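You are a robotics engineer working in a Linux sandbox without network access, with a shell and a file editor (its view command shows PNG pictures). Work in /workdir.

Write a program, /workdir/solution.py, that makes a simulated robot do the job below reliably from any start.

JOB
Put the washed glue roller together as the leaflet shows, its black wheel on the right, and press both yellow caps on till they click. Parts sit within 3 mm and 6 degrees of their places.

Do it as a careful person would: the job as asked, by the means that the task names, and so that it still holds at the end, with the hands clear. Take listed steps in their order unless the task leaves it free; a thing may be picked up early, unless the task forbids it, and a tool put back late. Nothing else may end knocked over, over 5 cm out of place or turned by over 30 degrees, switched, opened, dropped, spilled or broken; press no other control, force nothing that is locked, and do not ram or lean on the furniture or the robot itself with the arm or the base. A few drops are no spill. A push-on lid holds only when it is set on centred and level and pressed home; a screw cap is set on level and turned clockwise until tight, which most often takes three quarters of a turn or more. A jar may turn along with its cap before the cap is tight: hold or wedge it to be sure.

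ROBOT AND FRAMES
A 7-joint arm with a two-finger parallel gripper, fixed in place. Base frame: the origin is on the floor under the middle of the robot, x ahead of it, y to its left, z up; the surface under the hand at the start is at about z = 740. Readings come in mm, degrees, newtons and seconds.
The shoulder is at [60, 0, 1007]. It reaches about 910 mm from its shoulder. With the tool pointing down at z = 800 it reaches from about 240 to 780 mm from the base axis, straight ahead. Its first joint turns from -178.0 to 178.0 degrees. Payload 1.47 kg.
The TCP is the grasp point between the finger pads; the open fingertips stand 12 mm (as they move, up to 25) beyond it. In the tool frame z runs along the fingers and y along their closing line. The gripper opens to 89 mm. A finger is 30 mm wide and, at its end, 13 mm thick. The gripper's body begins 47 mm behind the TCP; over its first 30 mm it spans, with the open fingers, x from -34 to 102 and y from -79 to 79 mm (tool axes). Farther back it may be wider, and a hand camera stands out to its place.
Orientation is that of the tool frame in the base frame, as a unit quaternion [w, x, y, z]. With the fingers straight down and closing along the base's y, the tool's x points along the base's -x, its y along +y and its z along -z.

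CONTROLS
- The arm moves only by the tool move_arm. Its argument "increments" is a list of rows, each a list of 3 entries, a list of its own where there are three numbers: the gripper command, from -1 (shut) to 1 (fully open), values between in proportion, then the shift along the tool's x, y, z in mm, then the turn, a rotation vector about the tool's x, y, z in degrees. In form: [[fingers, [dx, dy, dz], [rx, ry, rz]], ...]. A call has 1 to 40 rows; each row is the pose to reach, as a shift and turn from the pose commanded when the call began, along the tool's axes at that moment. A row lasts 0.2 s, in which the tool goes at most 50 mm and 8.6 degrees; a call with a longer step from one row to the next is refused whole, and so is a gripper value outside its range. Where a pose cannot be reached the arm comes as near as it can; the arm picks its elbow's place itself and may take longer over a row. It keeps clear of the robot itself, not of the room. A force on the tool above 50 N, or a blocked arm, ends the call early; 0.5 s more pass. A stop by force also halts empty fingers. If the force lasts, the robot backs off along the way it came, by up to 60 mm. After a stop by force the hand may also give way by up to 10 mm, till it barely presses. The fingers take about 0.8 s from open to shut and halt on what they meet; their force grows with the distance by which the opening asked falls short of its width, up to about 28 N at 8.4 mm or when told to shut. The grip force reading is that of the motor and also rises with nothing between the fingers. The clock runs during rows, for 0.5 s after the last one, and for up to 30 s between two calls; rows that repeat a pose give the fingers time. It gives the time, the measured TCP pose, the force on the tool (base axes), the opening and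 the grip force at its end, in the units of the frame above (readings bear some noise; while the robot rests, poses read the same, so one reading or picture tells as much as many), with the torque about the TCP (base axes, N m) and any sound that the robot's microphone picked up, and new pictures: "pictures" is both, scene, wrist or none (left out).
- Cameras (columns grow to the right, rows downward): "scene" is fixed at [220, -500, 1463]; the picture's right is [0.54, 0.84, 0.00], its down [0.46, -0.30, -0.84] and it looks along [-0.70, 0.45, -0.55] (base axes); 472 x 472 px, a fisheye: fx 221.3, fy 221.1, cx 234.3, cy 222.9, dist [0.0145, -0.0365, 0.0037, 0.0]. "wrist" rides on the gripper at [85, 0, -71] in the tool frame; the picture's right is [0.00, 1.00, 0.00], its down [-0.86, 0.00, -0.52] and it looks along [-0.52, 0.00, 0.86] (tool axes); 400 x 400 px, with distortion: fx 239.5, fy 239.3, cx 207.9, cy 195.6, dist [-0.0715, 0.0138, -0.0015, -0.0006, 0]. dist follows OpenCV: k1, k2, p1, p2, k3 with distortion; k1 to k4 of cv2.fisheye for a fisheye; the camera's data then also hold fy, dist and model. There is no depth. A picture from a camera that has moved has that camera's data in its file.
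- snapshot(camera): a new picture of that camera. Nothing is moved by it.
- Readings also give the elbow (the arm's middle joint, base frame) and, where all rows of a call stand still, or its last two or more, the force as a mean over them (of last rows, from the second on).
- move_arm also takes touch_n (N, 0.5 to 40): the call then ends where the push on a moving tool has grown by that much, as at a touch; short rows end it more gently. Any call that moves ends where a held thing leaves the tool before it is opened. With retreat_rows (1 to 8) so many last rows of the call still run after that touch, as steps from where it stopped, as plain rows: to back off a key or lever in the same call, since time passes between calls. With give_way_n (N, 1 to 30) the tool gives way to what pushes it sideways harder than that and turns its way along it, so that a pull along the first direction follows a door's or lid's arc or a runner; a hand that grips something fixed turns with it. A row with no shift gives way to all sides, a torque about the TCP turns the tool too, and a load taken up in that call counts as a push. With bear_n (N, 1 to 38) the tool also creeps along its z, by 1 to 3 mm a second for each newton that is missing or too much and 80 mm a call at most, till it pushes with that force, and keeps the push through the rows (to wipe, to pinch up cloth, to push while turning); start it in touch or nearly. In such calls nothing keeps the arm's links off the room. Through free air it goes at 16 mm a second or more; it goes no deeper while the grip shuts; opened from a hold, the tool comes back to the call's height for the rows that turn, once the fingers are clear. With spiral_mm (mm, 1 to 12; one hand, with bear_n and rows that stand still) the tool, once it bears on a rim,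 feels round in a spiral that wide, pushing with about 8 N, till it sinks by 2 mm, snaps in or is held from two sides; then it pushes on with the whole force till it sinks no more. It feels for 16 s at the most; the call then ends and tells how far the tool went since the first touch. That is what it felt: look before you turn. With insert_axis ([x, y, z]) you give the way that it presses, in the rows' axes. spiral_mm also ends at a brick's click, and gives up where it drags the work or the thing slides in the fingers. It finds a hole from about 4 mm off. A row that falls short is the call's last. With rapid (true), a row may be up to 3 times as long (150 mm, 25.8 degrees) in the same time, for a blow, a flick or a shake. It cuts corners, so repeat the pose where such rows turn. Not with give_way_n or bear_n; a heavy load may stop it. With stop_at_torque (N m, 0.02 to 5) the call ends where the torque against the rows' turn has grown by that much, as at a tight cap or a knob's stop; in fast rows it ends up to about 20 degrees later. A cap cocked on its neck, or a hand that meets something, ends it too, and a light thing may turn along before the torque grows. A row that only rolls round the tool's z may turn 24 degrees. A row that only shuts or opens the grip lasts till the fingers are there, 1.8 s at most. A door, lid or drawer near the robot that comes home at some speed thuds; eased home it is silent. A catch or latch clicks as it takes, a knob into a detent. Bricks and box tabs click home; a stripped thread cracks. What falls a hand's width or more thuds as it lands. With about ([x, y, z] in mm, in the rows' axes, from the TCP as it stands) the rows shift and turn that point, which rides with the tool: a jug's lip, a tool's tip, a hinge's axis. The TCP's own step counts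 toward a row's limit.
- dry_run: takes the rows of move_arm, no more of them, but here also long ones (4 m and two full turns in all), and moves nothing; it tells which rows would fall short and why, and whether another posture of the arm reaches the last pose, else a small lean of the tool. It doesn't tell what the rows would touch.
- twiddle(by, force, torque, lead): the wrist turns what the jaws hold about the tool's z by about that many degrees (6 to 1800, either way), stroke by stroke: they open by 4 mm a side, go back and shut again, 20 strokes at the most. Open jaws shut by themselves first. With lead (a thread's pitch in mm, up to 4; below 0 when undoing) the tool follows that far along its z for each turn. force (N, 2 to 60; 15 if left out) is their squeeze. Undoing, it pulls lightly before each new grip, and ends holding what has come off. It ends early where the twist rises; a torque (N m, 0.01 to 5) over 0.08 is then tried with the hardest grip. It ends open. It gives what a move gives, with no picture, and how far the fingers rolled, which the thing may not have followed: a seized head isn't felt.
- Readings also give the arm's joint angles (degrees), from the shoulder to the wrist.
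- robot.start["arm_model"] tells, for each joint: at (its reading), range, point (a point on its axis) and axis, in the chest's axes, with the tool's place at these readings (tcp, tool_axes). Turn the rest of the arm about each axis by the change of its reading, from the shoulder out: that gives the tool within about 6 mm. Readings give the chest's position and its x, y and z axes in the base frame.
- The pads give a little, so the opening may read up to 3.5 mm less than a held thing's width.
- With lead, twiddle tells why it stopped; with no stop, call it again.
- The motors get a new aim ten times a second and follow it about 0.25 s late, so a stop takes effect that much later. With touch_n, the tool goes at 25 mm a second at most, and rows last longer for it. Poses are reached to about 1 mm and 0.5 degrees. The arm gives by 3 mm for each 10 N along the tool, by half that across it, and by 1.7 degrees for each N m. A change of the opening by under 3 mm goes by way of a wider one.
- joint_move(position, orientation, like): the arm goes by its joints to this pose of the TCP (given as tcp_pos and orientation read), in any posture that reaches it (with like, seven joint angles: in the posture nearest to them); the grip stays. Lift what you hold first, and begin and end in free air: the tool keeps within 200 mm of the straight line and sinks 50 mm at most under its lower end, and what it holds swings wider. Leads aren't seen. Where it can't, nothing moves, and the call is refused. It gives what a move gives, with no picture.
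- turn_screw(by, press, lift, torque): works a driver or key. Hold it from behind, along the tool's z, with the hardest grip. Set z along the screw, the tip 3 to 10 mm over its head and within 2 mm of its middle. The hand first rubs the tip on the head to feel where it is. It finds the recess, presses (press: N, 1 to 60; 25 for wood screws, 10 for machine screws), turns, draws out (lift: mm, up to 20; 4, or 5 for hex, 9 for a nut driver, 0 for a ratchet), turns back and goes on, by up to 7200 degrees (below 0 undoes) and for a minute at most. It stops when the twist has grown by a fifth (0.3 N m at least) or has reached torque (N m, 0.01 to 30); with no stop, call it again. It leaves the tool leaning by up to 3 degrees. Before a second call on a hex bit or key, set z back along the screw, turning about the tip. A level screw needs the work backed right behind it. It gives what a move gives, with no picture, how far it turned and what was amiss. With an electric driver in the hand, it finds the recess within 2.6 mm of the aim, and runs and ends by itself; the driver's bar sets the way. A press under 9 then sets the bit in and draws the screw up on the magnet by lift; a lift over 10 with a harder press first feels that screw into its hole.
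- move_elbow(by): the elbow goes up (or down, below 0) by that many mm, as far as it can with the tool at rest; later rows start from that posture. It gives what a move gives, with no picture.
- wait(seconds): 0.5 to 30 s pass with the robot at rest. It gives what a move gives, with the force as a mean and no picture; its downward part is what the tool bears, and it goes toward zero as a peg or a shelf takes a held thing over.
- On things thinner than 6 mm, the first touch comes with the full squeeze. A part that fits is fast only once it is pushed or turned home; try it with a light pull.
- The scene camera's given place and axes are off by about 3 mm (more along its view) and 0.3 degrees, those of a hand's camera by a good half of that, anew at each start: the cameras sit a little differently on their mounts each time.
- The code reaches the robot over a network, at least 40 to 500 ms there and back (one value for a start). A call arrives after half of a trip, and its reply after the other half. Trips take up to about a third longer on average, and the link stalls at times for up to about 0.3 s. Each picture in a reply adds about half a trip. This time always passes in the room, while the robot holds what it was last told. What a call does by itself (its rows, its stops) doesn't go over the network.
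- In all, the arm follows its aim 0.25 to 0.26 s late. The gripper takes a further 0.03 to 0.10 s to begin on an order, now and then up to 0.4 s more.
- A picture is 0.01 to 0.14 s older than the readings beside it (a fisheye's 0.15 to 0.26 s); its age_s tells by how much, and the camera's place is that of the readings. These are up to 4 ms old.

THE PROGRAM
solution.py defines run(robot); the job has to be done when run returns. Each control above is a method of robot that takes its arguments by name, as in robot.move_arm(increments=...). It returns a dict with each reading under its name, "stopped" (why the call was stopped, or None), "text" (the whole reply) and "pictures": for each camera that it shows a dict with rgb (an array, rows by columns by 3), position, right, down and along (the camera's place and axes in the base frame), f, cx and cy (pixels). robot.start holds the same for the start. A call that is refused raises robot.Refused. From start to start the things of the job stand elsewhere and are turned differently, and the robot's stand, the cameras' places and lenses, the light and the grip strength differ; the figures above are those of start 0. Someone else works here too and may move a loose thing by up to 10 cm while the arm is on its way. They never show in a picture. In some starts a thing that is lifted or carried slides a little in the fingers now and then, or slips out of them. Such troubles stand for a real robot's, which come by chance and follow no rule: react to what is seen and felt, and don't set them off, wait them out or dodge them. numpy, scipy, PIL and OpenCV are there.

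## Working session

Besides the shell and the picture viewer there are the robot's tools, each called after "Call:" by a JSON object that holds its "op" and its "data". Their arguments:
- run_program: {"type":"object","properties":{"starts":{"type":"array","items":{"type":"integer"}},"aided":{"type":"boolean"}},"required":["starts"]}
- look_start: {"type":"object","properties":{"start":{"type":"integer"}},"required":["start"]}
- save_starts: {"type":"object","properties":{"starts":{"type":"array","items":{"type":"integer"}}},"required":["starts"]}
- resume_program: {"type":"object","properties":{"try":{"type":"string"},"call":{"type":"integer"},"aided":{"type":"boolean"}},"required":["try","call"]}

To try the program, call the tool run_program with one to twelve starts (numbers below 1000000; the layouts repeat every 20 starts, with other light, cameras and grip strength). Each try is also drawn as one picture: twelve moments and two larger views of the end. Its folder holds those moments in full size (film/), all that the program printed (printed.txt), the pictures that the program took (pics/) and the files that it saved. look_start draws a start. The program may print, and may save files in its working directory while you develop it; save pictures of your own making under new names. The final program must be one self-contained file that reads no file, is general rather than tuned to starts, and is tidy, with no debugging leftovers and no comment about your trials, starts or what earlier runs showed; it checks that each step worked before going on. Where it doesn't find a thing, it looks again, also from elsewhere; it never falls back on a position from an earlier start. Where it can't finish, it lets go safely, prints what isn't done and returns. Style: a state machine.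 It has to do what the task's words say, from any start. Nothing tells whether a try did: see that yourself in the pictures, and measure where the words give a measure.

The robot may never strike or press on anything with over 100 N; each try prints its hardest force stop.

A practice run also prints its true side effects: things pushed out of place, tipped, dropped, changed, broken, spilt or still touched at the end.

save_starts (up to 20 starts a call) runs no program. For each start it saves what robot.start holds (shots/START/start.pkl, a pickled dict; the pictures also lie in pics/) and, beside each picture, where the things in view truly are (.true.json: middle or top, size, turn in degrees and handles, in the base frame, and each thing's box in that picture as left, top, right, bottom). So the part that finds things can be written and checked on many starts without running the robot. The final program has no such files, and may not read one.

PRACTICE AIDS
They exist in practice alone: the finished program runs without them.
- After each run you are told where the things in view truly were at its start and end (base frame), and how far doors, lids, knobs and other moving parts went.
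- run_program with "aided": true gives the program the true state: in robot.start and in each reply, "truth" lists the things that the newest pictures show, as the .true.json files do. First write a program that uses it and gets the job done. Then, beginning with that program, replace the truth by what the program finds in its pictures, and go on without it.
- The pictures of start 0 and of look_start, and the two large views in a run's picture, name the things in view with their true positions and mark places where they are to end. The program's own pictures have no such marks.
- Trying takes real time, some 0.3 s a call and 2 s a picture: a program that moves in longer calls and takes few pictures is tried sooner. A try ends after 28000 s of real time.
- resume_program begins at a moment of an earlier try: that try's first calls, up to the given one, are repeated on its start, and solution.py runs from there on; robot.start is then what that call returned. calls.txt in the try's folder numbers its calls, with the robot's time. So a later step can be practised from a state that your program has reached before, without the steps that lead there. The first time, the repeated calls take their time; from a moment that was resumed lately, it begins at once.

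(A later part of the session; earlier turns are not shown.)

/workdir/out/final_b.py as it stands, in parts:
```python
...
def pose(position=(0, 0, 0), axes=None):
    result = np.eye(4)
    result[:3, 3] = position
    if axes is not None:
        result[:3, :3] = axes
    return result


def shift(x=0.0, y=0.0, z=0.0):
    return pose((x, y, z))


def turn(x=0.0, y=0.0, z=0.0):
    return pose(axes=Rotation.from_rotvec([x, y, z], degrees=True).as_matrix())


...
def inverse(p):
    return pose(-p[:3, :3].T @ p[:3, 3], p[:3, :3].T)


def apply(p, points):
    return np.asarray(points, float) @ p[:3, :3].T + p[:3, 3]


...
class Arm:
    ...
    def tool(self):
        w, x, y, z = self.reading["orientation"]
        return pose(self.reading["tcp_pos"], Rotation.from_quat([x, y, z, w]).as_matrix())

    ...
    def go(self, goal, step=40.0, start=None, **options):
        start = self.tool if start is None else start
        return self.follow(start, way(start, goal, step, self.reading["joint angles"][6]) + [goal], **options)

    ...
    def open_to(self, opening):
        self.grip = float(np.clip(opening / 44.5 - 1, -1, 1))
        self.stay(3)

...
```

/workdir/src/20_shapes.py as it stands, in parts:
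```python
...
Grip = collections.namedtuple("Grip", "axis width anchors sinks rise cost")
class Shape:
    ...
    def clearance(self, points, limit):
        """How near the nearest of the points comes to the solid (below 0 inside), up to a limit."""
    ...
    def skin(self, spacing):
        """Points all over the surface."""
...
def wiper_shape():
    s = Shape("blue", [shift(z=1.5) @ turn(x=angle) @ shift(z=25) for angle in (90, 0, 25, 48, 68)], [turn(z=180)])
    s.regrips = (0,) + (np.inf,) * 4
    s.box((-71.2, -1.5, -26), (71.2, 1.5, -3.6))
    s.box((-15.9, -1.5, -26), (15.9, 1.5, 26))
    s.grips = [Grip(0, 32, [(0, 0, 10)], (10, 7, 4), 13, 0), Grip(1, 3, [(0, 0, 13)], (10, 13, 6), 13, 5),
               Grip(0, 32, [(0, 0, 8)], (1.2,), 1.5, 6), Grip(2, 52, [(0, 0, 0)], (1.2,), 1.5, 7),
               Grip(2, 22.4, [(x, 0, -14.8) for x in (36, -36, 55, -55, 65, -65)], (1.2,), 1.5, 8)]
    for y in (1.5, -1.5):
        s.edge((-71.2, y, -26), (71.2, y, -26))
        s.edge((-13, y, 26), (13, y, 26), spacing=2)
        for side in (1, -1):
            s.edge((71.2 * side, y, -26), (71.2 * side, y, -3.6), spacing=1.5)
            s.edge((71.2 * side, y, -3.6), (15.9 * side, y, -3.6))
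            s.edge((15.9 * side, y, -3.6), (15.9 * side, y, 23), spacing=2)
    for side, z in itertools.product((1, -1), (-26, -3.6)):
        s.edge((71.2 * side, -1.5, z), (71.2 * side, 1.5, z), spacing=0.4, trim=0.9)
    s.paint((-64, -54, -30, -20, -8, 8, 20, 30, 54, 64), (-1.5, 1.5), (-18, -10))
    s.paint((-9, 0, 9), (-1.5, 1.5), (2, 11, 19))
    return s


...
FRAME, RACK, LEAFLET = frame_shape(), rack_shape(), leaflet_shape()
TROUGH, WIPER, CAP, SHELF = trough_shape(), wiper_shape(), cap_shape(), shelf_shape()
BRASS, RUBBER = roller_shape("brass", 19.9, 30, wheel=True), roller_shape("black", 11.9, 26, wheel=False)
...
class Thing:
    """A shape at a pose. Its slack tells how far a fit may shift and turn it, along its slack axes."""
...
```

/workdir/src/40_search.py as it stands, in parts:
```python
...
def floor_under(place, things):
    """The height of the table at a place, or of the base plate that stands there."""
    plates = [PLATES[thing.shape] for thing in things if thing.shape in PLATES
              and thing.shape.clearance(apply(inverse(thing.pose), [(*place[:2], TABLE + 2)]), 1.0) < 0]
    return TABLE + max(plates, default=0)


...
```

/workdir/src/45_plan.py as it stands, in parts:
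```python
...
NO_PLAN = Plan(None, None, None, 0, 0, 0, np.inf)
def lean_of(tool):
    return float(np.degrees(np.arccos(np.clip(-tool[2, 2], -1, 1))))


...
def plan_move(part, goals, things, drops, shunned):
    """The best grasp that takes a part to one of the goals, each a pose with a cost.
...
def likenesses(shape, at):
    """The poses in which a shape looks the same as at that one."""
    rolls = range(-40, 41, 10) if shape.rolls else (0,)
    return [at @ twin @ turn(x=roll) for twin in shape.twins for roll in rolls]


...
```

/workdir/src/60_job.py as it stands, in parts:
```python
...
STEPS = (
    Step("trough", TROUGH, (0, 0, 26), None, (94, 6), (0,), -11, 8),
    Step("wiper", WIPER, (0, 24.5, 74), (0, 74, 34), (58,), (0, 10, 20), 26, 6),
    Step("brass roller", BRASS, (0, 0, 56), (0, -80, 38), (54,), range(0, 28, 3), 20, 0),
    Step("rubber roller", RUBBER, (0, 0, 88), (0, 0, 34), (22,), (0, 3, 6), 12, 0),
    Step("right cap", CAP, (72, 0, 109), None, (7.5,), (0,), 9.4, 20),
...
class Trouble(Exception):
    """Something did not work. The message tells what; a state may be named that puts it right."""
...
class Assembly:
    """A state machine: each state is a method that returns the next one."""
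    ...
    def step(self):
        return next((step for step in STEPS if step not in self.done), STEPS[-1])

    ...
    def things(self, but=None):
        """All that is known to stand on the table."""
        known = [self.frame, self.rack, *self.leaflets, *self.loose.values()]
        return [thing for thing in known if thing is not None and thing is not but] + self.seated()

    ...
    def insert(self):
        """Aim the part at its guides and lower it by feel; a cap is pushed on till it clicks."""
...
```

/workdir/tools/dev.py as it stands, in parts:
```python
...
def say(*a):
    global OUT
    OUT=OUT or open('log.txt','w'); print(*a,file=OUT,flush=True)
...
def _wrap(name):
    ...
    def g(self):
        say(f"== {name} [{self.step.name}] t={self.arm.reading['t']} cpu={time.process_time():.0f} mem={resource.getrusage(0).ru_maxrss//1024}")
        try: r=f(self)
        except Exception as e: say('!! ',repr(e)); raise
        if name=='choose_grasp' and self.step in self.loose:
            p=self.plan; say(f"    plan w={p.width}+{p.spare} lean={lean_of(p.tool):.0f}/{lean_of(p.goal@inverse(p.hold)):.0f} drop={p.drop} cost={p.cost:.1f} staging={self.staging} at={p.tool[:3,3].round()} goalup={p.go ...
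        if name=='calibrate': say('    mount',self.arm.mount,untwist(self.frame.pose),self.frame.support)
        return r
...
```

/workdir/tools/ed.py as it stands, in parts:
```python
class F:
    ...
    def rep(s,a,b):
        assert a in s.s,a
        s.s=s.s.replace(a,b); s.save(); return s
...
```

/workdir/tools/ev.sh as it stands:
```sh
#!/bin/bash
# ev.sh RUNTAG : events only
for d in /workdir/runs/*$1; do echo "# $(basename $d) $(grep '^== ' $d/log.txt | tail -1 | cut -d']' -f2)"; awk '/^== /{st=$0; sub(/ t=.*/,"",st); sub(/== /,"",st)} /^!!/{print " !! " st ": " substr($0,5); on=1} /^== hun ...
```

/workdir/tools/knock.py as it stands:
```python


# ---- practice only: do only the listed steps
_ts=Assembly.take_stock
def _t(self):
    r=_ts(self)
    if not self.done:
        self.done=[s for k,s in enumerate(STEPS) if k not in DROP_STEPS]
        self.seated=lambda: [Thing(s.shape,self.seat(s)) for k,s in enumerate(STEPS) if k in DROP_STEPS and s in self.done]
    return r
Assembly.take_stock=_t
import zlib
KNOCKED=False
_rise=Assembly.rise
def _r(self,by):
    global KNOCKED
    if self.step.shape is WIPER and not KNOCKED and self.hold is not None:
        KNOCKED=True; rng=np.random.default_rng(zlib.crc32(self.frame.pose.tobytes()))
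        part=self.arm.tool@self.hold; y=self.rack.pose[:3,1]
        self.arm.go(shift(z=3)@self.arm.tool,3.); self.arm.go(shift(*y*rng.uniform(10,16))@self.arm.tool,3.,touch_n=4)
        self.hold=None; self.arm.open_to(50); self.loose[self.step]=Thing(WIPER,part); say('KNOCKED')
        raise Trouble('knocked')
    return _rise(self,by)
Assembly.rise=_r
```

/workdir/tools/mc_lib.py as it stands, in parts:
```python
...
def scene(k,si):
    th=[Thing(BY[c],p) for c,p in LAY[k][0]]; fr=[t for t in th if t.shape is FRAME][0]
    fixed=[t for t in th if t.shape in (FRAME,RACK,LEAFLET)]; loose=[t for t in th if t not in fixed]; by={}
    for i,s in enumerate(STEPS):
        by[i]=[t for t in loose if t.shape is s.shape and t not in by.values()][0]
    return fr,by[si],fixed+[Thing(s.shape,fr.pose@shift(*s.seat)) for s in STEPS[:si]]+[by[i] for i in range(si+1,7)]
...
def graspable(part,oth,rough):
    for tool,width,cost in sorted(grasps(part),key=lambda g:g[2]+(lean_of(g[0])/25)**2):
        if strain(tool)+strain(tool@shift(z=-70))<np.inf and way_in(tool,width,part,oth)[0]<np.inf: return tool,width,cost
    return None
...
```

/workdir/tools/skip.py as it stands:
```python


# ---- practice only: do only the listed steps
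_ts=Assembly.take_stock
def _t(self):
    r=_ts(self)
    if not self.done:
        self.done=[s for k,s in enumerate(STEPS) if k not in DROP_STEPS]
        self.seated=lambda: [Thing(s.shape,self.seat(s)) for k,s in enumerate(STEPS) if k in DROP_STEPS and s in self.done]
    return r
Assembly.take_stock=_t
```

```bash
cd /workdir; export OMP_NUM_THREADS=1 OPENBLAS_NUM_THREADS=1; sed -i "s/if name=='choose_grasp' and self.step in self.loose:/if name=='choose_grasp' and self.step in self.loose and self.plan is not NO_PLAN:/" tools/dev.py
cat > tools/mc5.py <<'EOF'
exec(open('/workdir/tools/mc_lib.py').read())
if len(sys.argv)>1: WIPER.grips=eval(sys.argv[1])
def leaning(rack,rub,tilt,yaw,dx,side=1):
    best=None
    for d in np.arange(70,5,-0.5):
        at=rack.pose@turn(z=0 if side>0 else 180)@shift(dx,d,8.8)@turn(z=yaw)@turn(x=tilt)@shift(z=26)
        if RUBBER.clearance(apply(inverse(rub.pose)@at,SK),1.)<0.1: return at
SK=WIPER.skin(2.0)
for k in (1,2,7):
  fr,src,oth=scene(k,1); rack=[t for t in oth if t.shape is RACK][0]; rub=[t for t in oth if t.shape is RUBBER][0]
  goals=[(g,0) for g in likenesses(WIPER,fr.pose@shift(*STEPS[1].seat))]
  for yaw,dx in ((0,0),(8,10)):
    out=[]
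    for tilt in (15,22,28,34,40,46,52,58,64):
        at=leaning(rack,rub,tilt,yaw,dx)
        if at is None: out.append('   -   '); continue
        p=plan_move(Thing(WIPER,at),goals,oth,STEPS[1].drops,[])
        out.append('NONE   ' if p is NO_PLAN else f'{p.width:.0f}/{lean_of(p.tool):.0f}/{p.cost:.0f}')
        if p is NO_PLAN and graspable(Thing(WIPER,at),oth,False): out[-1]='staged '
    print(k,yaw,out,flush=True)
EOF
time python3 tools/mc5.py
```

```text
1 0 ['32/24/9', 'NONE   ', 'NONE   ', 'NONE   ', '32/24/10', '32/24/10', '32/24/11', '32/24/12', '32/30/16']
1 8 ['32/24/9', 'staged ', 'NONE   ', 'NONE   ', 'NONE   ', '32/24/11', '32/24/11', '32/24/12', '32/30/15']
2 0 ['32/53/21', 'NONE   ', 'NONE   ', 'NONE   ', '32/24/9', '32/24/9', '32/24/10', '32/24/12', '32/24/13']
2 8 ['32/24/9', 'NONE   ', 'NONE   ', 'NONE   ', 'NONE   ', '32/24/10', '32/24/10', '32/30/11', '32/30/13']
7 0 ['staged ', 'NONE   ', 'NONE   ', 'NONE   ', '32/18/10', '32/18/10', '32/24/11', '32/30/14', '32/37/18']
7 8 ['32/24/9', '32/30/24', 'NONE   ', 'NONE   ', 'NONE   ', '32/24/11', '32/30/11', '32/30/12', '32/37/18']
real	0m33.181s
user	0m33.121s
sys	0m0.044s
```

```bash
cd /workdir; export OMP_NUM_THREADS=1 OPENBLAS_NUM_THREADS=1; (python3 tools/mc5.py "WIPER.grips+[Grip(0,32,[(0,0,16),(0,0,20)],(4,2),13,3)]" > out/mc0.txt & python3 tools/mc5.py "WIPER.grips+[Grip(0,32,[(0,0,16),(0,0,20)],(4,2),4,3)]" > out/mc1.txt; wait); cat out/mc0.txt; echo; cat out/mc1.txt
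```

```text
1 0 ['32/12/4', '32/12/4', '32/12/6', '32/6/11', '32/24/10', '32/24/10', '32/24/11', '32/24/12', '32/30/16']
1 8 ['32/12/4', '32/12/5', '32/18/6', '32/6/14', 'staged ', '32/24/11', '32/24/11', '32/24/12', '32/30/15']
2 0 ['32/12/4', '32/12/4', '32/18/6', '32/6/11', '32/24/9', '32/24/9', '32/24/10', '32/24/12', '32/24/13']
2 8 ['32/12/4', '32/12/5', '32/18/6', '32/12/13', '32/18/19', '32/24/10', '32/24/10', '32/30/11', '32/30/13']
7 0 ['32/12/4', '32/12/4', '32/12/6', '32/45/17', '32/18/10', '32/18/10', '32/24/11', '32/30/14', '32/37/18']
7 8 ['32/12/4', '32/12/5', '32/18/6', '32/53/19', '32/18/28', '32/24/11', '32/30/11', '32/30/12', '32/37/18']

1 0 ['32/12/4', '32/12/5', '32/12/6', '32/6/12', '32/24/10', '32/24/10', '32/24/10', '32/24/11', '32/30/16']
1 8 ['32/12/4', '32/18/4', '32/18/6', '32/12/15', 'NONE   ', '32/24/11', '32/24/11', '32/24/12', '32/30/15']
2 0 ['32/12/4', '32/12/5', '32/18/6', '32/6/12', '32/24/9', '32/24/9', '32/24/9', '32/24/10', '32/24/13']
2 8 ['32/12/4', '32/18/4', '32/18/6', '32/12/13', 'NONE   ', '32/24/10', '32/24/10', '32/30/11', '32/30/13']
7 0 ['32/12/4', '32/12/5', '32/18/6', '32/45/17', '32/18/10', '32/18/10', '32/24/10', '32/30/12', '32/37/18']
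7 8 ['32/12/4', '32/18/4', '32/18/6', '32/12/22', 'NONE   ', '32/24/11', '32/30/11', '32/30/12', '32/37/18']
```

```bash
cd /workdir; export OMP_NUM_THREADS=1 OPENBLAS_NUM_THREADS=1; python3 - <<'EOF'
import sys; sys.path.insert(0,'/workdir/tools')
from ed import F
F('src/20_shapes.py').rep('''(10, 13, 6), 13, 5),
''','''(10, 13, 6), 13, 5),
               Grip(0, 32, [(0, 0, 16), (0, 0, 20)], (4, 2), 13, 5),
''')
EOF
cat tools/skip.py > tools/knock.py; cat >> tools/knock.py <<'EOF'
import zlib
KNOCKED=0
_rise=Assembly.rise
def _r(self,by):
    global KNOCKED
    if KNOCKED<DROP_SHARE and self.hold is not None and by==45:
        KNOCKED+=1; rng=np.random.default_rng(zlib.crc32(self.frame.pose.tobytes())+KNOCKED)
        up=rng.uniform(15,50); _rise(self,up)
        aside=np.r_[rng.normal(0,6,2),0]-self.rack.pose[:3,1]*rng.uniform(0,22)*(self.step.shape is WIPER)
        self.arm.go(shift(*aside)@self.arm.tool,3.,touch_n=4); say('  DROP',round(up),aside.round())
        self.arm.open_to(self.arm.opening+14); self.arm.go(shift(z=40)@self.arm.tool,20.) if 0 else 0
        last=(self.arm.tool@self.hold)[:3,3]; self.hold=None; self.stagings=[]
        self.loose[self.step]=Thing(self.step.shape,shift(*last[:2],floor_under(last,self.things()))@self.step.shape.rests[0])
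        raise Trouble('let fall')
    return _rise(self,by)
Assembly.rise=_r
EOF
tools/mk.sh knock "(1,)" 2
```

```text
(no output)
```

Call:
{"op": "run_program", "data": {"starts": [1081,1002,1004,1007,1010,1013], "aided": true}}

```text
start 1081: the program ran to its end; ended at 344 s after 122 calls; force stops 0; side effects: none; picture: runs/045_start1081/film.png
truly, at the start (base frame, mm): roller frame middle [416.0, 96.0, 793.0], turned -80.0 degrees; glue trough middle [335.0, 295.0, 754.0], turned -117.0 degrees; glue wiper middle [458.0, -143.0, 765.0], turned -79.0 degrees; brass roller middle [344.0, -149.0, 778.0], turned -90.0 degrees; rubber roller middle [424.0, -140.0, 774.0], turned -90.0 degrees; feed shelf middle [433.0, 305.0, 745.0], turned -90.0 degrees; bearing cap middle [492.0, 397.0, 750.0], turned 66.0 degrees; bearing cap middle [517.0, 327.0, 750.0], turned 44.0 degrees; roller leaflet middle [664.0, 200.0, 873.0], turned -93.0 degrees
truly, at the end (base frame, mm): roller frame middle [416.0, 96.0, 793.0], turned -80.0 degrees; glue trough middle [335.0, 295.0, 754.0], turned -117.0 degrees; glue wiper middle [453.0, 103.0, 814.0], turned -80.0 degrees; brass roller middle [344.0, -149.0, 778.0], turned -90.0 degrees; rubber roller middle [422.0, -140.0, 774.0], turned -90.0 degrees; feed shelf middle [433.0, 305.0, 745.0], turned -90.0 degrees; bearing cap middle [492.0, 397.0, 750.0], turned 66.0 degrees; bearing cap middle [517.0, 327.0, 750.0], turned 44.0 degrees; roller leaflet middle [664.0, 200.0, 873.0], turned -93.0 degrees
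wiper: let fall
wiper: let fall
The glue roller is put together.

start 1002: the program ran to its end; ended at 437 s after 188 calls; force stops 0; side effects: none; picture: runs/045_start1002/film.png
truly, at the start (base frame, mm): roller frame middle [355.0, 400.0, 793.0], turned 29.0 degrees; glue trough middle [175.0, 481.0, 754.0], turned -72.0 degrees; glue wiper middle [622.0, 286.0, 774.0], turned -53.0 degrees; brass roller middle [525.0, 173.0, 778.0], turned -45.0 degrees; rubber roller middle [575.0, 236.0, 774.0], turned -45.0 degrees; feed shelf middle [339.0, 627.0, 745.0], turned -38.0 degrees; bearing cap middle [267.0, 564.0, 750.0], turned 97.0 degrees; bearing cap middle [230.0, 686.0, 750.0], turned -158.0 degrees
truly, at the end (base frame, mm): roller frame middle [355.0, 400.0, 793.0], turned 29.0 degrees; glue trough middle [175.0, 481.0, 754.0], turned -72.0 degrees; glue wiper middle [337.0, 434.0, 814.0], turned -151.0 degrees; brass roller middle [525.0, 173.0, 778.0], turned -45.0 degrees; rubber roller middle [575.0, 236.0, 774.0], turned -45.0 degrees; feed shelf middle [339.0, 627.0, 745.0], turned -38.0 degrees; bearing cap middle [267.0, 564.0, 750.0], turned 97.0 degrees; roller leaflet middle [632.0, 586.0, 873.0], turned -54.0 degrees
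wiper: let fall
wiper: let fall
wiper: the hand met something on its way
wiper: it slipped out of the fingers
wiper: it had to be drawn into the open
The glue roller is put together.

start 1004: the program ran to its end; ended at 379 s after 214 calls; force stops 0; side effects: none; picture: runs/045_start1004/film.png
truly, at the start (base frame, mm): roller frame middle [428.0, 67.0, 793.0], turned -83.0 degrees; glue trough middle [368.0, 325.0, 754.0], turned 163.0 degrees; glue wiper middle [498.0, -190.0, 774.0], turned -90.0 degrees; brass roller middle [344.0, -199.0, 778.0], turned -90.0 degrees; rubber roller middle [424.0, -190.0, 774.0], turned -90.0 degrees; feed shelf middle [512.0, 362.0, 745.0], turned -117.0 degrees; bearing cap middle [473.0, 265.0, 750.0], turned 29.0 degrees; bearing cap middle [539.0, 215.0, 750.0], turned 28.0 degrees
truly, at the end (base frame, mm): roller frame middle [428.0, 67.0, 793.0], turned -83.0 degrees; glue trough middle [368.0, 325.0, 754.0], turned 163.0 degrees; glue wiper middle [466.0, 71.0, 814.0], turned 97.0 degrees; brass roller middle [344.0, -199.0, 778.0], turned -90.0 degrees; rubber roller middle [424.0, -190.0, 774.0], turned -90.0 degrees; feed shelf middle [512.0, 362.0, 745.0], turned -117.0 degrees; bearing cap middle [539.0, 215.0, 750.0], turned 28.0 degrees; roller leaflet middle [709.0, 16.0, 873.0], turned -95.0 degrees
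wiper: let fall
wiper: let fall
wiper: it is not where it was
wiper: the fingers did not close on it
wiper: the fingers did not close on it
The glue roller is put together.

start 1007: the program ran to its end; ended at 474 s after 158 calls; force stops 0; side effects: none; picture: runs/045_start1007/film.png
truly, at the start (base frame, mm): roller frame middle [307.0, 409.0, 793.0], turned -31.0 degrees; glue trough middle [85.0, 459.0, 754.0], turned -67.0 degrees; glue wiper middle [522.0, 253.0, 774.0], turned -45.0 degrees; brass roller middle [419.0, 138.0, 778.0], turned -45.0 degrees; rubber roller middle [469.0, 201.0, 774.0], turned -45.0 degrees; feed shelf middle [145.0, 536.0, 745.0], turned -46.0 degrees; bearing cap middle [198.0, 643.0, 750.0], turned 154.0 degrees; bearing cap middle [231.0, 704.0, 750.0], turned -152.0 degrees; roller leaflet middle [534.0, 537.0, 873.0], turned -39.0 degrees
truly, at the end (base frame, mm): roller frame middle [307.0, 409.0, 793.0], turned -31.0 degrees; glue trough middle [85.0, 459.0, 754.0], turned -67.0 degrees; glue wiper middle [326.0, 442.0, 814.0], turned -31.0 degrees; brass roller middle [419.0, 138.0, 778.0], turned -45.0 degrees; rubber roller middle [469.0, 200.0, 774.0], turned -45.0 degrees; feed shelf middle [145.0, 536.0, 745.0], turned -46.0 degrees; bearing cap middle [198.0, 643.0, 750.0], turned 154.0 degrees; bearing cap middle [231.0, 704.0, 750.0], turned -152.0 degrees; roller leaflet middle [534.0, 537.0, 873.0], turned -39.0 degrees
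wiper: let fall
wiper: let fall
The glue roller is put together.

start 1010: the program ran to its end; ended at 247 s after 129 calls; force stops 0; side effects: none; picture: runs/045_start1010/film.png
truly, at the start (base frame, mm): roller frame middle [285.0, 324.0, 793.0], turned 158.0 degrees; glue trough middle [92.0, 450.0, 754.0], turned 113.0 degrees; glue wiper middle [557.0, 218.0, 774.0], turned -45.0 degrees; brass roller middle [454.0, 102.0, 778.0], turned -45.0 degrees; rubber roller middle [505.0, 165.0, 774.0], turned -45.0 degrees; feed shelf middle [174.0, 556.0, 745.0], turned -161.0 degrees; bearing cap middle [317.0, 711.0, 750.0], turned -81.0 degrees; bearing cap middle [314.0, 504.0, 750.0], turned 27.0 degrees; roller leaflet middle [513.0, 536.0, 873.0], turned -48.0 degrees
truly, at the end (base frame, mm): roller frame middle [285.0, 324.0, 793.0], turned 158.0 degrees; glue trough middle [92.0, 450.0, 754.0], turned 113.0 degrees; glue wiper middle [271.0, 289.0, 814.0], turned 158.0 degrees; brass roller middle [454.0, 102.0, 778.0], turned -45.0 degrees; rubber roller middle [504.0, 164.0, 774.0], turned -45.0 degrees; feed shelf middle [174.0, 556.0, 745.0], turned -161.0 degrees; bearing cap middle [317.0, 711.0, 750.0], turned -81.0 degrees; bearing cap middle [314.0, 504.0, 750.0], turned 27.0 degrees; roller leaflet middle [513.0, 536.0, 873.0], turned -48.0 degrees
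wiper: let fall
wiper: let fall
The glue roller is put together.

start 1013: the program ran to its end; ended at 272 s after 130 calls; force stops 0; side effects: none; picture: runs/045_start1013/film.png
truly, at the start (base frame, mm): roller frame middle [367.0, 424.0, 793.0], turned -168.0 degrees; glue trough middle [134.0, 529.0, 754.0], turned 82.0 degrees; glue wiper middle [593.0, 324.0, 774.0], turned -45.0 degrees; brass roller middle [490.0, 208.0, 778.0], turned -45.0 degrees; rubber roller middle [540.0, 271.0, 774.0], turned -45.0 degrees; feed shelf middle [313.0, 684.0, 745.0], turned 32.0 degrees; bearing cap middle [168.0, 692.0, 750.0], turned -99.0 degrees; bearing cap middle [378.0, 639.0, 750.0], turned -137.0 degrees
truly, at the end (base frame, mm): roller frame middle [367.0, 424.0, 793.0], turned -168.0 degrees; glue trough middle [134.0, 529.0, 754.0], turned 82.0 degrees; glue wiper middle [375.0, 387.0, 814.0], turned -167.0 degrees; brass roller middle [490.0, 208.0, 778.0], turned -45.0 degrees; rubber roller middle [539.0, 271.0, 774.0], turned -45.0 degrees; feed shelf middle [313.0, 684.0, 745.0], turned 32.0 degrees; bearing cap middle [168.0, 692.0, 750.0], turned -99.0 degrees; bearing cap middle [378.0, 639.0, 750.0], turned -137.0 degrees; roller leaflet middle [670.0, 541.0, 873.0], turned -37.0 degrees
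wiper: let fall
wiper: let fall
The glue roller is put together.
```

```bash
cd /workdir; tools/ev.sh '045*' | grep -v "search"
```

```text
# 045_start1002  t=433.5 cpu=101 mem=350
 DROP 44 [-11. -13. -0.]
 !! pick [wiper]: ('let fall')
 inspect #13 [596.2 236.2 754.3] up=[0.01 1. 0.08] sup=0.20 cr=0.03 cl=0.06 x=0.29 TRUE ([618, 285, 749], 90)
 inspect #15 [617.6 285.3 749.7] up=[0. 1. 0.] sup=0.89 cr=0.86 cl=0.62 x=0.93 TRUE ([618, 285, 749], 90)
 plan w=32+14 lean=6/6 drop=0 cost=13.9 staging=True at=[625. 293. 774.] goalup=[0. 1. 0.]
 DROP 48 [1. -0. -0.]
 !! pick [wiper]: ('let fall')
 inspect #19 [610.4 262.2 749.5] up=[-0. 1. -0.] sup=0.24 cr=0.12 cl=0.08 x=0.28 TRUE ([613, 274, 749], 90)
 inspect #21 [612.6 274.4 749.6] up=[0. 1. 0.] sup=0.93 cr=0.90 cl=0.58 x=0.91 TRUE ([613, 274, 749], 90)
 plan w=32+20 lean=12/12 drop=0 cost=14.3 staging=True at=[615. 276. 775.] goalup=[0. 1. 0.]
 inspect #26 [714.4 83.6 741.6] up=[-0. 1. 0.] sup=0.83 cr=0.80 cl=0.58 x=0.96 TRUE ([714, 83, 741], 90)
 plan w=32+20 lean=60/30 drop=0 cost=15.9 staging=False at=[714. 63. 766.] goalup=[-0. 0. 1.]
 !! pick [wiper]: ('the hand met something on its way')
 inspect #30 [714.3 83.4 741.7] up=[-0. 1. 0.] sup=0.88 cr=0.85 cl=0.59 x=0.90 TRUE ([714, 83, 741], 90)
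 plan w=32+20 lean=37/53 drop=0 cost=19.1 staging=False at=[714. 72. 769.] goalup=[-0. 0. 1.]
 !! carry [wiper]: ('it slipped out of the fingers')
 inspect #35 [341.1 404.7 753.5] up=[0. 1. 0.] sup=0.24 cr=0.01 cl=0.04 x=0.23 TRUE ([425, 400, 780], 16)
 inspect #37 [424.9 400.6 779.8] up=[-0.08 0.25 0.96] sup=0.92 cr=0.57 cl=0.49 x=0.83 TRUE ([425, 400, 780], 16)
 !! drag [wiper]: ('it had to be drawn into the open')
 inspect #39 [461.5 428.6 779.8] up=[-0.09 0. 1.] sup=0.37 cr=0.16 cl=0.24 x=0.22 TRUE ([431, 397, 775], 41)
 inspect #41 [430.6 396.9 774.4] up=[-0.1 0.65 0.76] sup=0.84 cr=0.70 cl=0.49 x=0.81 TRUE ([431, 397, 775], 41)
 plan w=3+20 lean=40/7 drop=0 cost=7.8 staging=False at=[438. 380. 796.] goalup=[-0. 0. 1.]
# 045_start1004  t=375.9 cpu=46 mem=346
 DROP 18 [-15. -5. -0.]
 !! pick [wiper]: ('let fall')
 inspect #14 [467.9 -204.2 749.7] up=[0.08 0.99 0.09] sup=0.44 cr=0.18 cl=0.18 x=0.54 TRUE ([487, -194, 749], 90)
 inspect #16 [486.9 -194.6 749.6] up=[-0. 1. 0.] sup=0.98 cr=0.94 cl=0.65 x=0.97 TRUE ([487, -194, 749], 90)
 plan w=32+14 lean=6/6 drop=0 cost=7.9 staging=True at=[498. -195. 774.] goalup=[0. 1. 0.]
 DROP 37 [-5. 10. -0.]
 !! pick [wiper]: ('let fall')
 inspect #20 [466.6 -195.9 749.5] up=[0.04 1. 0.03] sup=0.37 cr=0.14 cl=0.17 x=0.51 TRUE ([486, -186, 749], 90)
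 inspect #22 [485.4 -186.4 749.4] up=[0. 1. 0.] sup=0.96 cr=0.93 cl=0.67 x=0.96 TRUE ([486, -186, 749], 90)
 plan w=32+14 lean=12/12 drop=0 cost=8.6 staging=True at=[488. -186. 775.] goalup=[0. 1. 0.]
 inspect #27 [458.2 -347.1 741.8] up=[-0. 1. 0.] sup=0.99 cr=0.95 cl=0.66 x=0.94 TRUE ([458, -347, 741], 90)
 plan w=32+20 lean=45/45 drop=0 cost=17.2 staging=False at=[466. -334. 769.] goalup=[-0. 0. 1.]
 !! pick [wiper]: ('it is not where it was')
 inspect #31 [448.5 -336.3 741.8] up=[-0. 1. 0.] sup=0.14 cr=0.03 cl=0.10 x=0.15 TRUE ([511, -340, 741], 90)
 inspect #33 [510.6 -340.1 741.7] up=[0. 1. 0.] sup=0.96 cr=0.93 cl=0.64 x=0.88 TRUE ([511, -340, 741], 90)
 plan w=32+20 lean=53/37 drop=0 cost=15.8 staging=False at=[520. -325. 767.] goalup=[-0. 0. 1.]
 !! pick [wiper]: ('the fingers did not close on it')
 inspect #37 [514. -342. 741.9] up=[0. 1. 0.] sup=0.98 cr=0.95 cl=0.66 x=0.91 TRUE ([514, -342, 741], 90)
 plan w=32+20 lean=45/45 drop=0 cost=21.1 staging=False at=[522. -329. 769.] goalup=[-0. 0. 1.]
 !! pick [wiper]: ('the fingers did not close on it')
 inspect #41 [524.1 -346.4 741.7] up=[0. 1. 0.] sup=0.44 cr=0.22 cl=0.28 x=0.19 TRUE ([496, -332, 741], 90)
 inspect #43 [496.6 -332. 741.5] up=[0. 1. 0.] sup=0.99 cr=0.96 cl=0.67 x=0.95 TRUE ([496, -332, 741], 90)
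 plan w=32+20 lean=53/37 drop=0 cost=19.8 staging=False at=[505. -316. 767.] goalup=[-0. 0. 1.]
# 045_start1007  t=470.5 cpu=273 mem=461
 DROP 18 [-6. -11. -0.]
 !! pick [wiper]: ('let fall')
 inspect #14 [523.3 210.4 749.5] up=[0. 1. -0.] sup=0.22 cr=0.02 cl=0.06 x=0.22 TRUE ([517, 243, 774], 7)
 inspect #16 [512.2 248.5 772.1] up=[-0. 0.42 0.91] sup=0.63 cr=0.29 cl=0.33 x=0.42 TRUE ([517, 243, 774], 7)
 inspect #21 [509.9 260.1 784.7] up=[0.21 0.45 0.87] sup=0.61 cr=0.30 cl=0.32 x=0.40 TRUE ([517, 243, 774], 7)
 inspect #23 [501. 242.2 764.] up=[-0. 0.44 -0.9] sup=0.65 cr=0.35 cl=0.38 x=0.45 TRUE ([517, 243, 774], 7)
 inspect #27 [517.2 242.8 773.6] up=[0. 0.13 0.99] sup=0.90 cr=0.48 cl=0.52 x=0.83 TRUE ([517, 243, 774], 7)
 plan w=32+20 lean=18/11 drop=0 cost=1.5 staging=False at=[521. 246. 804.] goalup=[0. -0. 1.]
 DROP 34 [-4. 4. -0.]
 !! pick [wiper]: ('let fall')
 inspect #31 [532.2 213.9 752.3] up=[0.17 0.94 -0.29] sup=0.21 cr=0.12 cl=0.09 x=0.32 TRUE ([492, 229, 749], 90)
 inspect #33 [492.6 229.6 749.8] up=[-0. 1. -0.] sup=0.97 cr=0.93 cl=0.66 x=0.96 TRUE ([492, 229, 749], 90)
 plan w=32+20 lean=12/12 drop=0 cost=12.3 staging=True at=[491. 228. 776.] goalup=[0. 1. 0.]
 inspect #38 [641.9 95.9 741.6] up=[-0. 1. -0.] sup=1.00 cr=0.96 cl=0.68 x=0.97 TRUE ([642, 96, 741], 90)
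 plan w=32+20 lean=60/30 drop=0 cost=15.6 staging=False at=[642. 75. 766.] goalup=[-0. 0. 1.]
# 045_start1010  t=244.6 cpu=37 mem=356
 DROP 49 [-16. -18. -0.]
 !! pick [wiper]: ('let fall')
 inspect #14 [533.3 167.3 745.7] up=[-0.03 1. -0.09] sup=0.27 cr=0.15 cl=0.09 x=0.44 TRUE ([532, 189, 749], 90)
 inspect #16 [532.1 189.7 749.7] up=[0. 1. 0.] sup=0.93 cr=0.90 cl=0.66 x=0.91 TRUE ([532, 189, 749], 90)
 plan w=32+20 lean=12/12 drop=0 cost=10.8 staging=True at=[530. 188. 776.] goalup=[0. 1. 0.]
 DROP 45 [-26. -15. -0.]
 !! pick [wiper]: ('let fall')
 inspect #20 [499.5 146.1 749.5] up=[0. 1. -0.] sup=0.22 cr=0.03 cl=0.06 x=0.23 TRUE ([533, 202, 749], 90)
 inspect #22 [532.7 201.9 749.7] up=[0. 1. 0.] sup=0.97 cr=0.94 cl=0.70 x=0.96 TRUE ([533, 202, 749], 90)
 plan w=32+20 lean=12/12 drop=0 cost=11.0 staging=True at=[535. 204. 776.] goalup=[0. 1. 0.]
 inspect #27 [623.3 2.5 741.6] up=[-0. 1. -0.] sup=1.00 cr=0.96 cl=0.69 x=0.97 TRUE ([622, 2, 741], 90)
 plan w=32+20 lean=60/30 drop=0 cost=15.3 staging=False at=[623. -18. 766.] goalup=[-0. -0. 1.]
# 045_start1013  t=269.3 cpu=33 mem=339
 DROP 17 [-6. -7. -0.]
 !! pick [wiper]: ('let fall')
 inspect #14 [602.1 283.2 751.3] up=[0.13 0.94 -0.3] sup=0.19 cr=0.09 cl=0.07 x=0.23 TRUE ([566, 298, 749], 90)
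 inspect #16 [566. 297.4 749.6] up=[-0. 1. -0.] sup=0.94 cr=0.91 cl=0.58 x=0.93 TRUE ([566, 298, 749], 90)
 plan w=32+20 lean=12/12 drop=0 cost=11.6 staging=True at=[564. 295. 776.] goalup=[0. 1. 0.]
 DROP 46 [-16. -25. -0.]
 !! pick [wiper]: ('let fall')
 inspect #20 [550.9 238.2 754.] up=[-0.05 0.89 -0.45] sup=0.22 cr=0.06 cl=0.09 x=0.29 TRUE ([573, 296, 749], 90)
 inspect #22 [573.5 295.8 749.9] up=[-0. 1. 0.] sup=0.95 cr=0.92 cl=0.62 x=0.93 TRUE ([573, 296, 749], 90)
 plan w=32+14 lean=6/6 drop=0 cost=11.5 staging=True at=[580. 304. 775.] goalup=[0. 1. 0.]
 inspect #27 [661.4 106.4 741.7] up=[-0. 1. -0.] sup=0.99 cr=0.96 cl=0.63 x=0.97 TRUE ([661, 106, 741], 90)
 plan w=32+20 lean=60/30 drop=0 cost=15.3 staging=False at=[661. 86. 766.] goalup=[-0. -0. 1.]
# 045_start1081  t=341.0 cpu=149 mem=394
 inspect #12 [458.4 -142.7 766.] up=[-0. 0.74 0.67] sup=0.94 cr=0.91 cl=0.63 x=0.94 TRUE ([458, -143, 765], 51)
 plan w=32+20 lean=24/24 drop=0 cost=9.9 staging=False at=[455. -143. 799.] goalup=[-0. 0. 1.]
 DROP 46 [-7. 9. -0.]
 !! pick [wiper]: ('let fall')
 inspect #16 [450.6 -152. 766.4] up=[-0.25 0.93 0.27] sup=0.42 cr=0.20 cl=0.19 x=0.62 TRUE ([449, -135, 767], 44)
 inspect #18 [441.7 -135.5 753.5] up=[-0. 0.98 0.22] sup=0.70 cr=0.63 cl=0.52 x=0.41 TRUE ([449, -135, 767], 44)
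 inspect #23 [441.7 -135.1 749.5] up=[0. 1. 0.] sup=0.60 cr=0.53 cl=0.47 x=0.43 TRUE ([449, -135, 767], 44)
 inspect #25 [448.5 -134.3 767.1] up=[-0. 0.7 0.71] sup=0.89 cr=0.86 cl=0.60 x=0.89 TRUE ([449, -135, 767], 44)
 plan w=32+20 lean=24/21 drop=0 cost=13.6 staging=False at=[445. -134. 800.] goalup=[-0. 0. 1.]
 DROP 46 [-8. -3. -0.]
 !! pick [wiper]: ('let fall')
 inspect #29 [438.5 -155.9 762.5] up=[-0.23 0.96 0.17] sup=0.38 cr=0.16 cl=0.22 x=0.72 TRUE ([439, -139, 771], 28)
 inspect #31 [439.7 -138.5 771.9] up=[-0. 0.42 0.91] sup=0.85 cr=0.82 cl=0.56 x=0.86 TRUE ([439, -139, 771], 28)
 plan w=32+20 lean=12/13 drop=0 cost=7.3 staging=False at=[429. -138. 815.] goalup=[-0. 0. 1.]
```

```bash
cd /workdir && awk 'length>120 {print FILENAME": "FNR}' src/*.py; cat tools/final.sh; wc -l src/*.py; ls; ls out | tail -20
```

```text
#!/bin/bash
cd /workdir; cat src/[1-8]*.py > solution.py; python3 -c "import solution"; md5sum solution.py
   92 src/10_geometry.py
  385 src/20_shapes.py
  257 src/30_vision.py
  258 src/40_search.py
  250 src/45_plan.py
  103 src/50_arm.py
  597 src/60_job.py
 1942 total
out
pics
runs
shots
solution.py
src
src_v1
src_v2
src_v3
src_v4
src_v5
src_v6
src_v7
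src_v8
start0
tools
top121.png
top122.png
top123.png
top124.png
top125.png
top126.png
top127.png
top128.png
top129.png
top130.png
top131.png
top132.png
top133.png
top134.png
top135.png
top136.png
top137.png
top138.png
top139.png
w221.pkl
```

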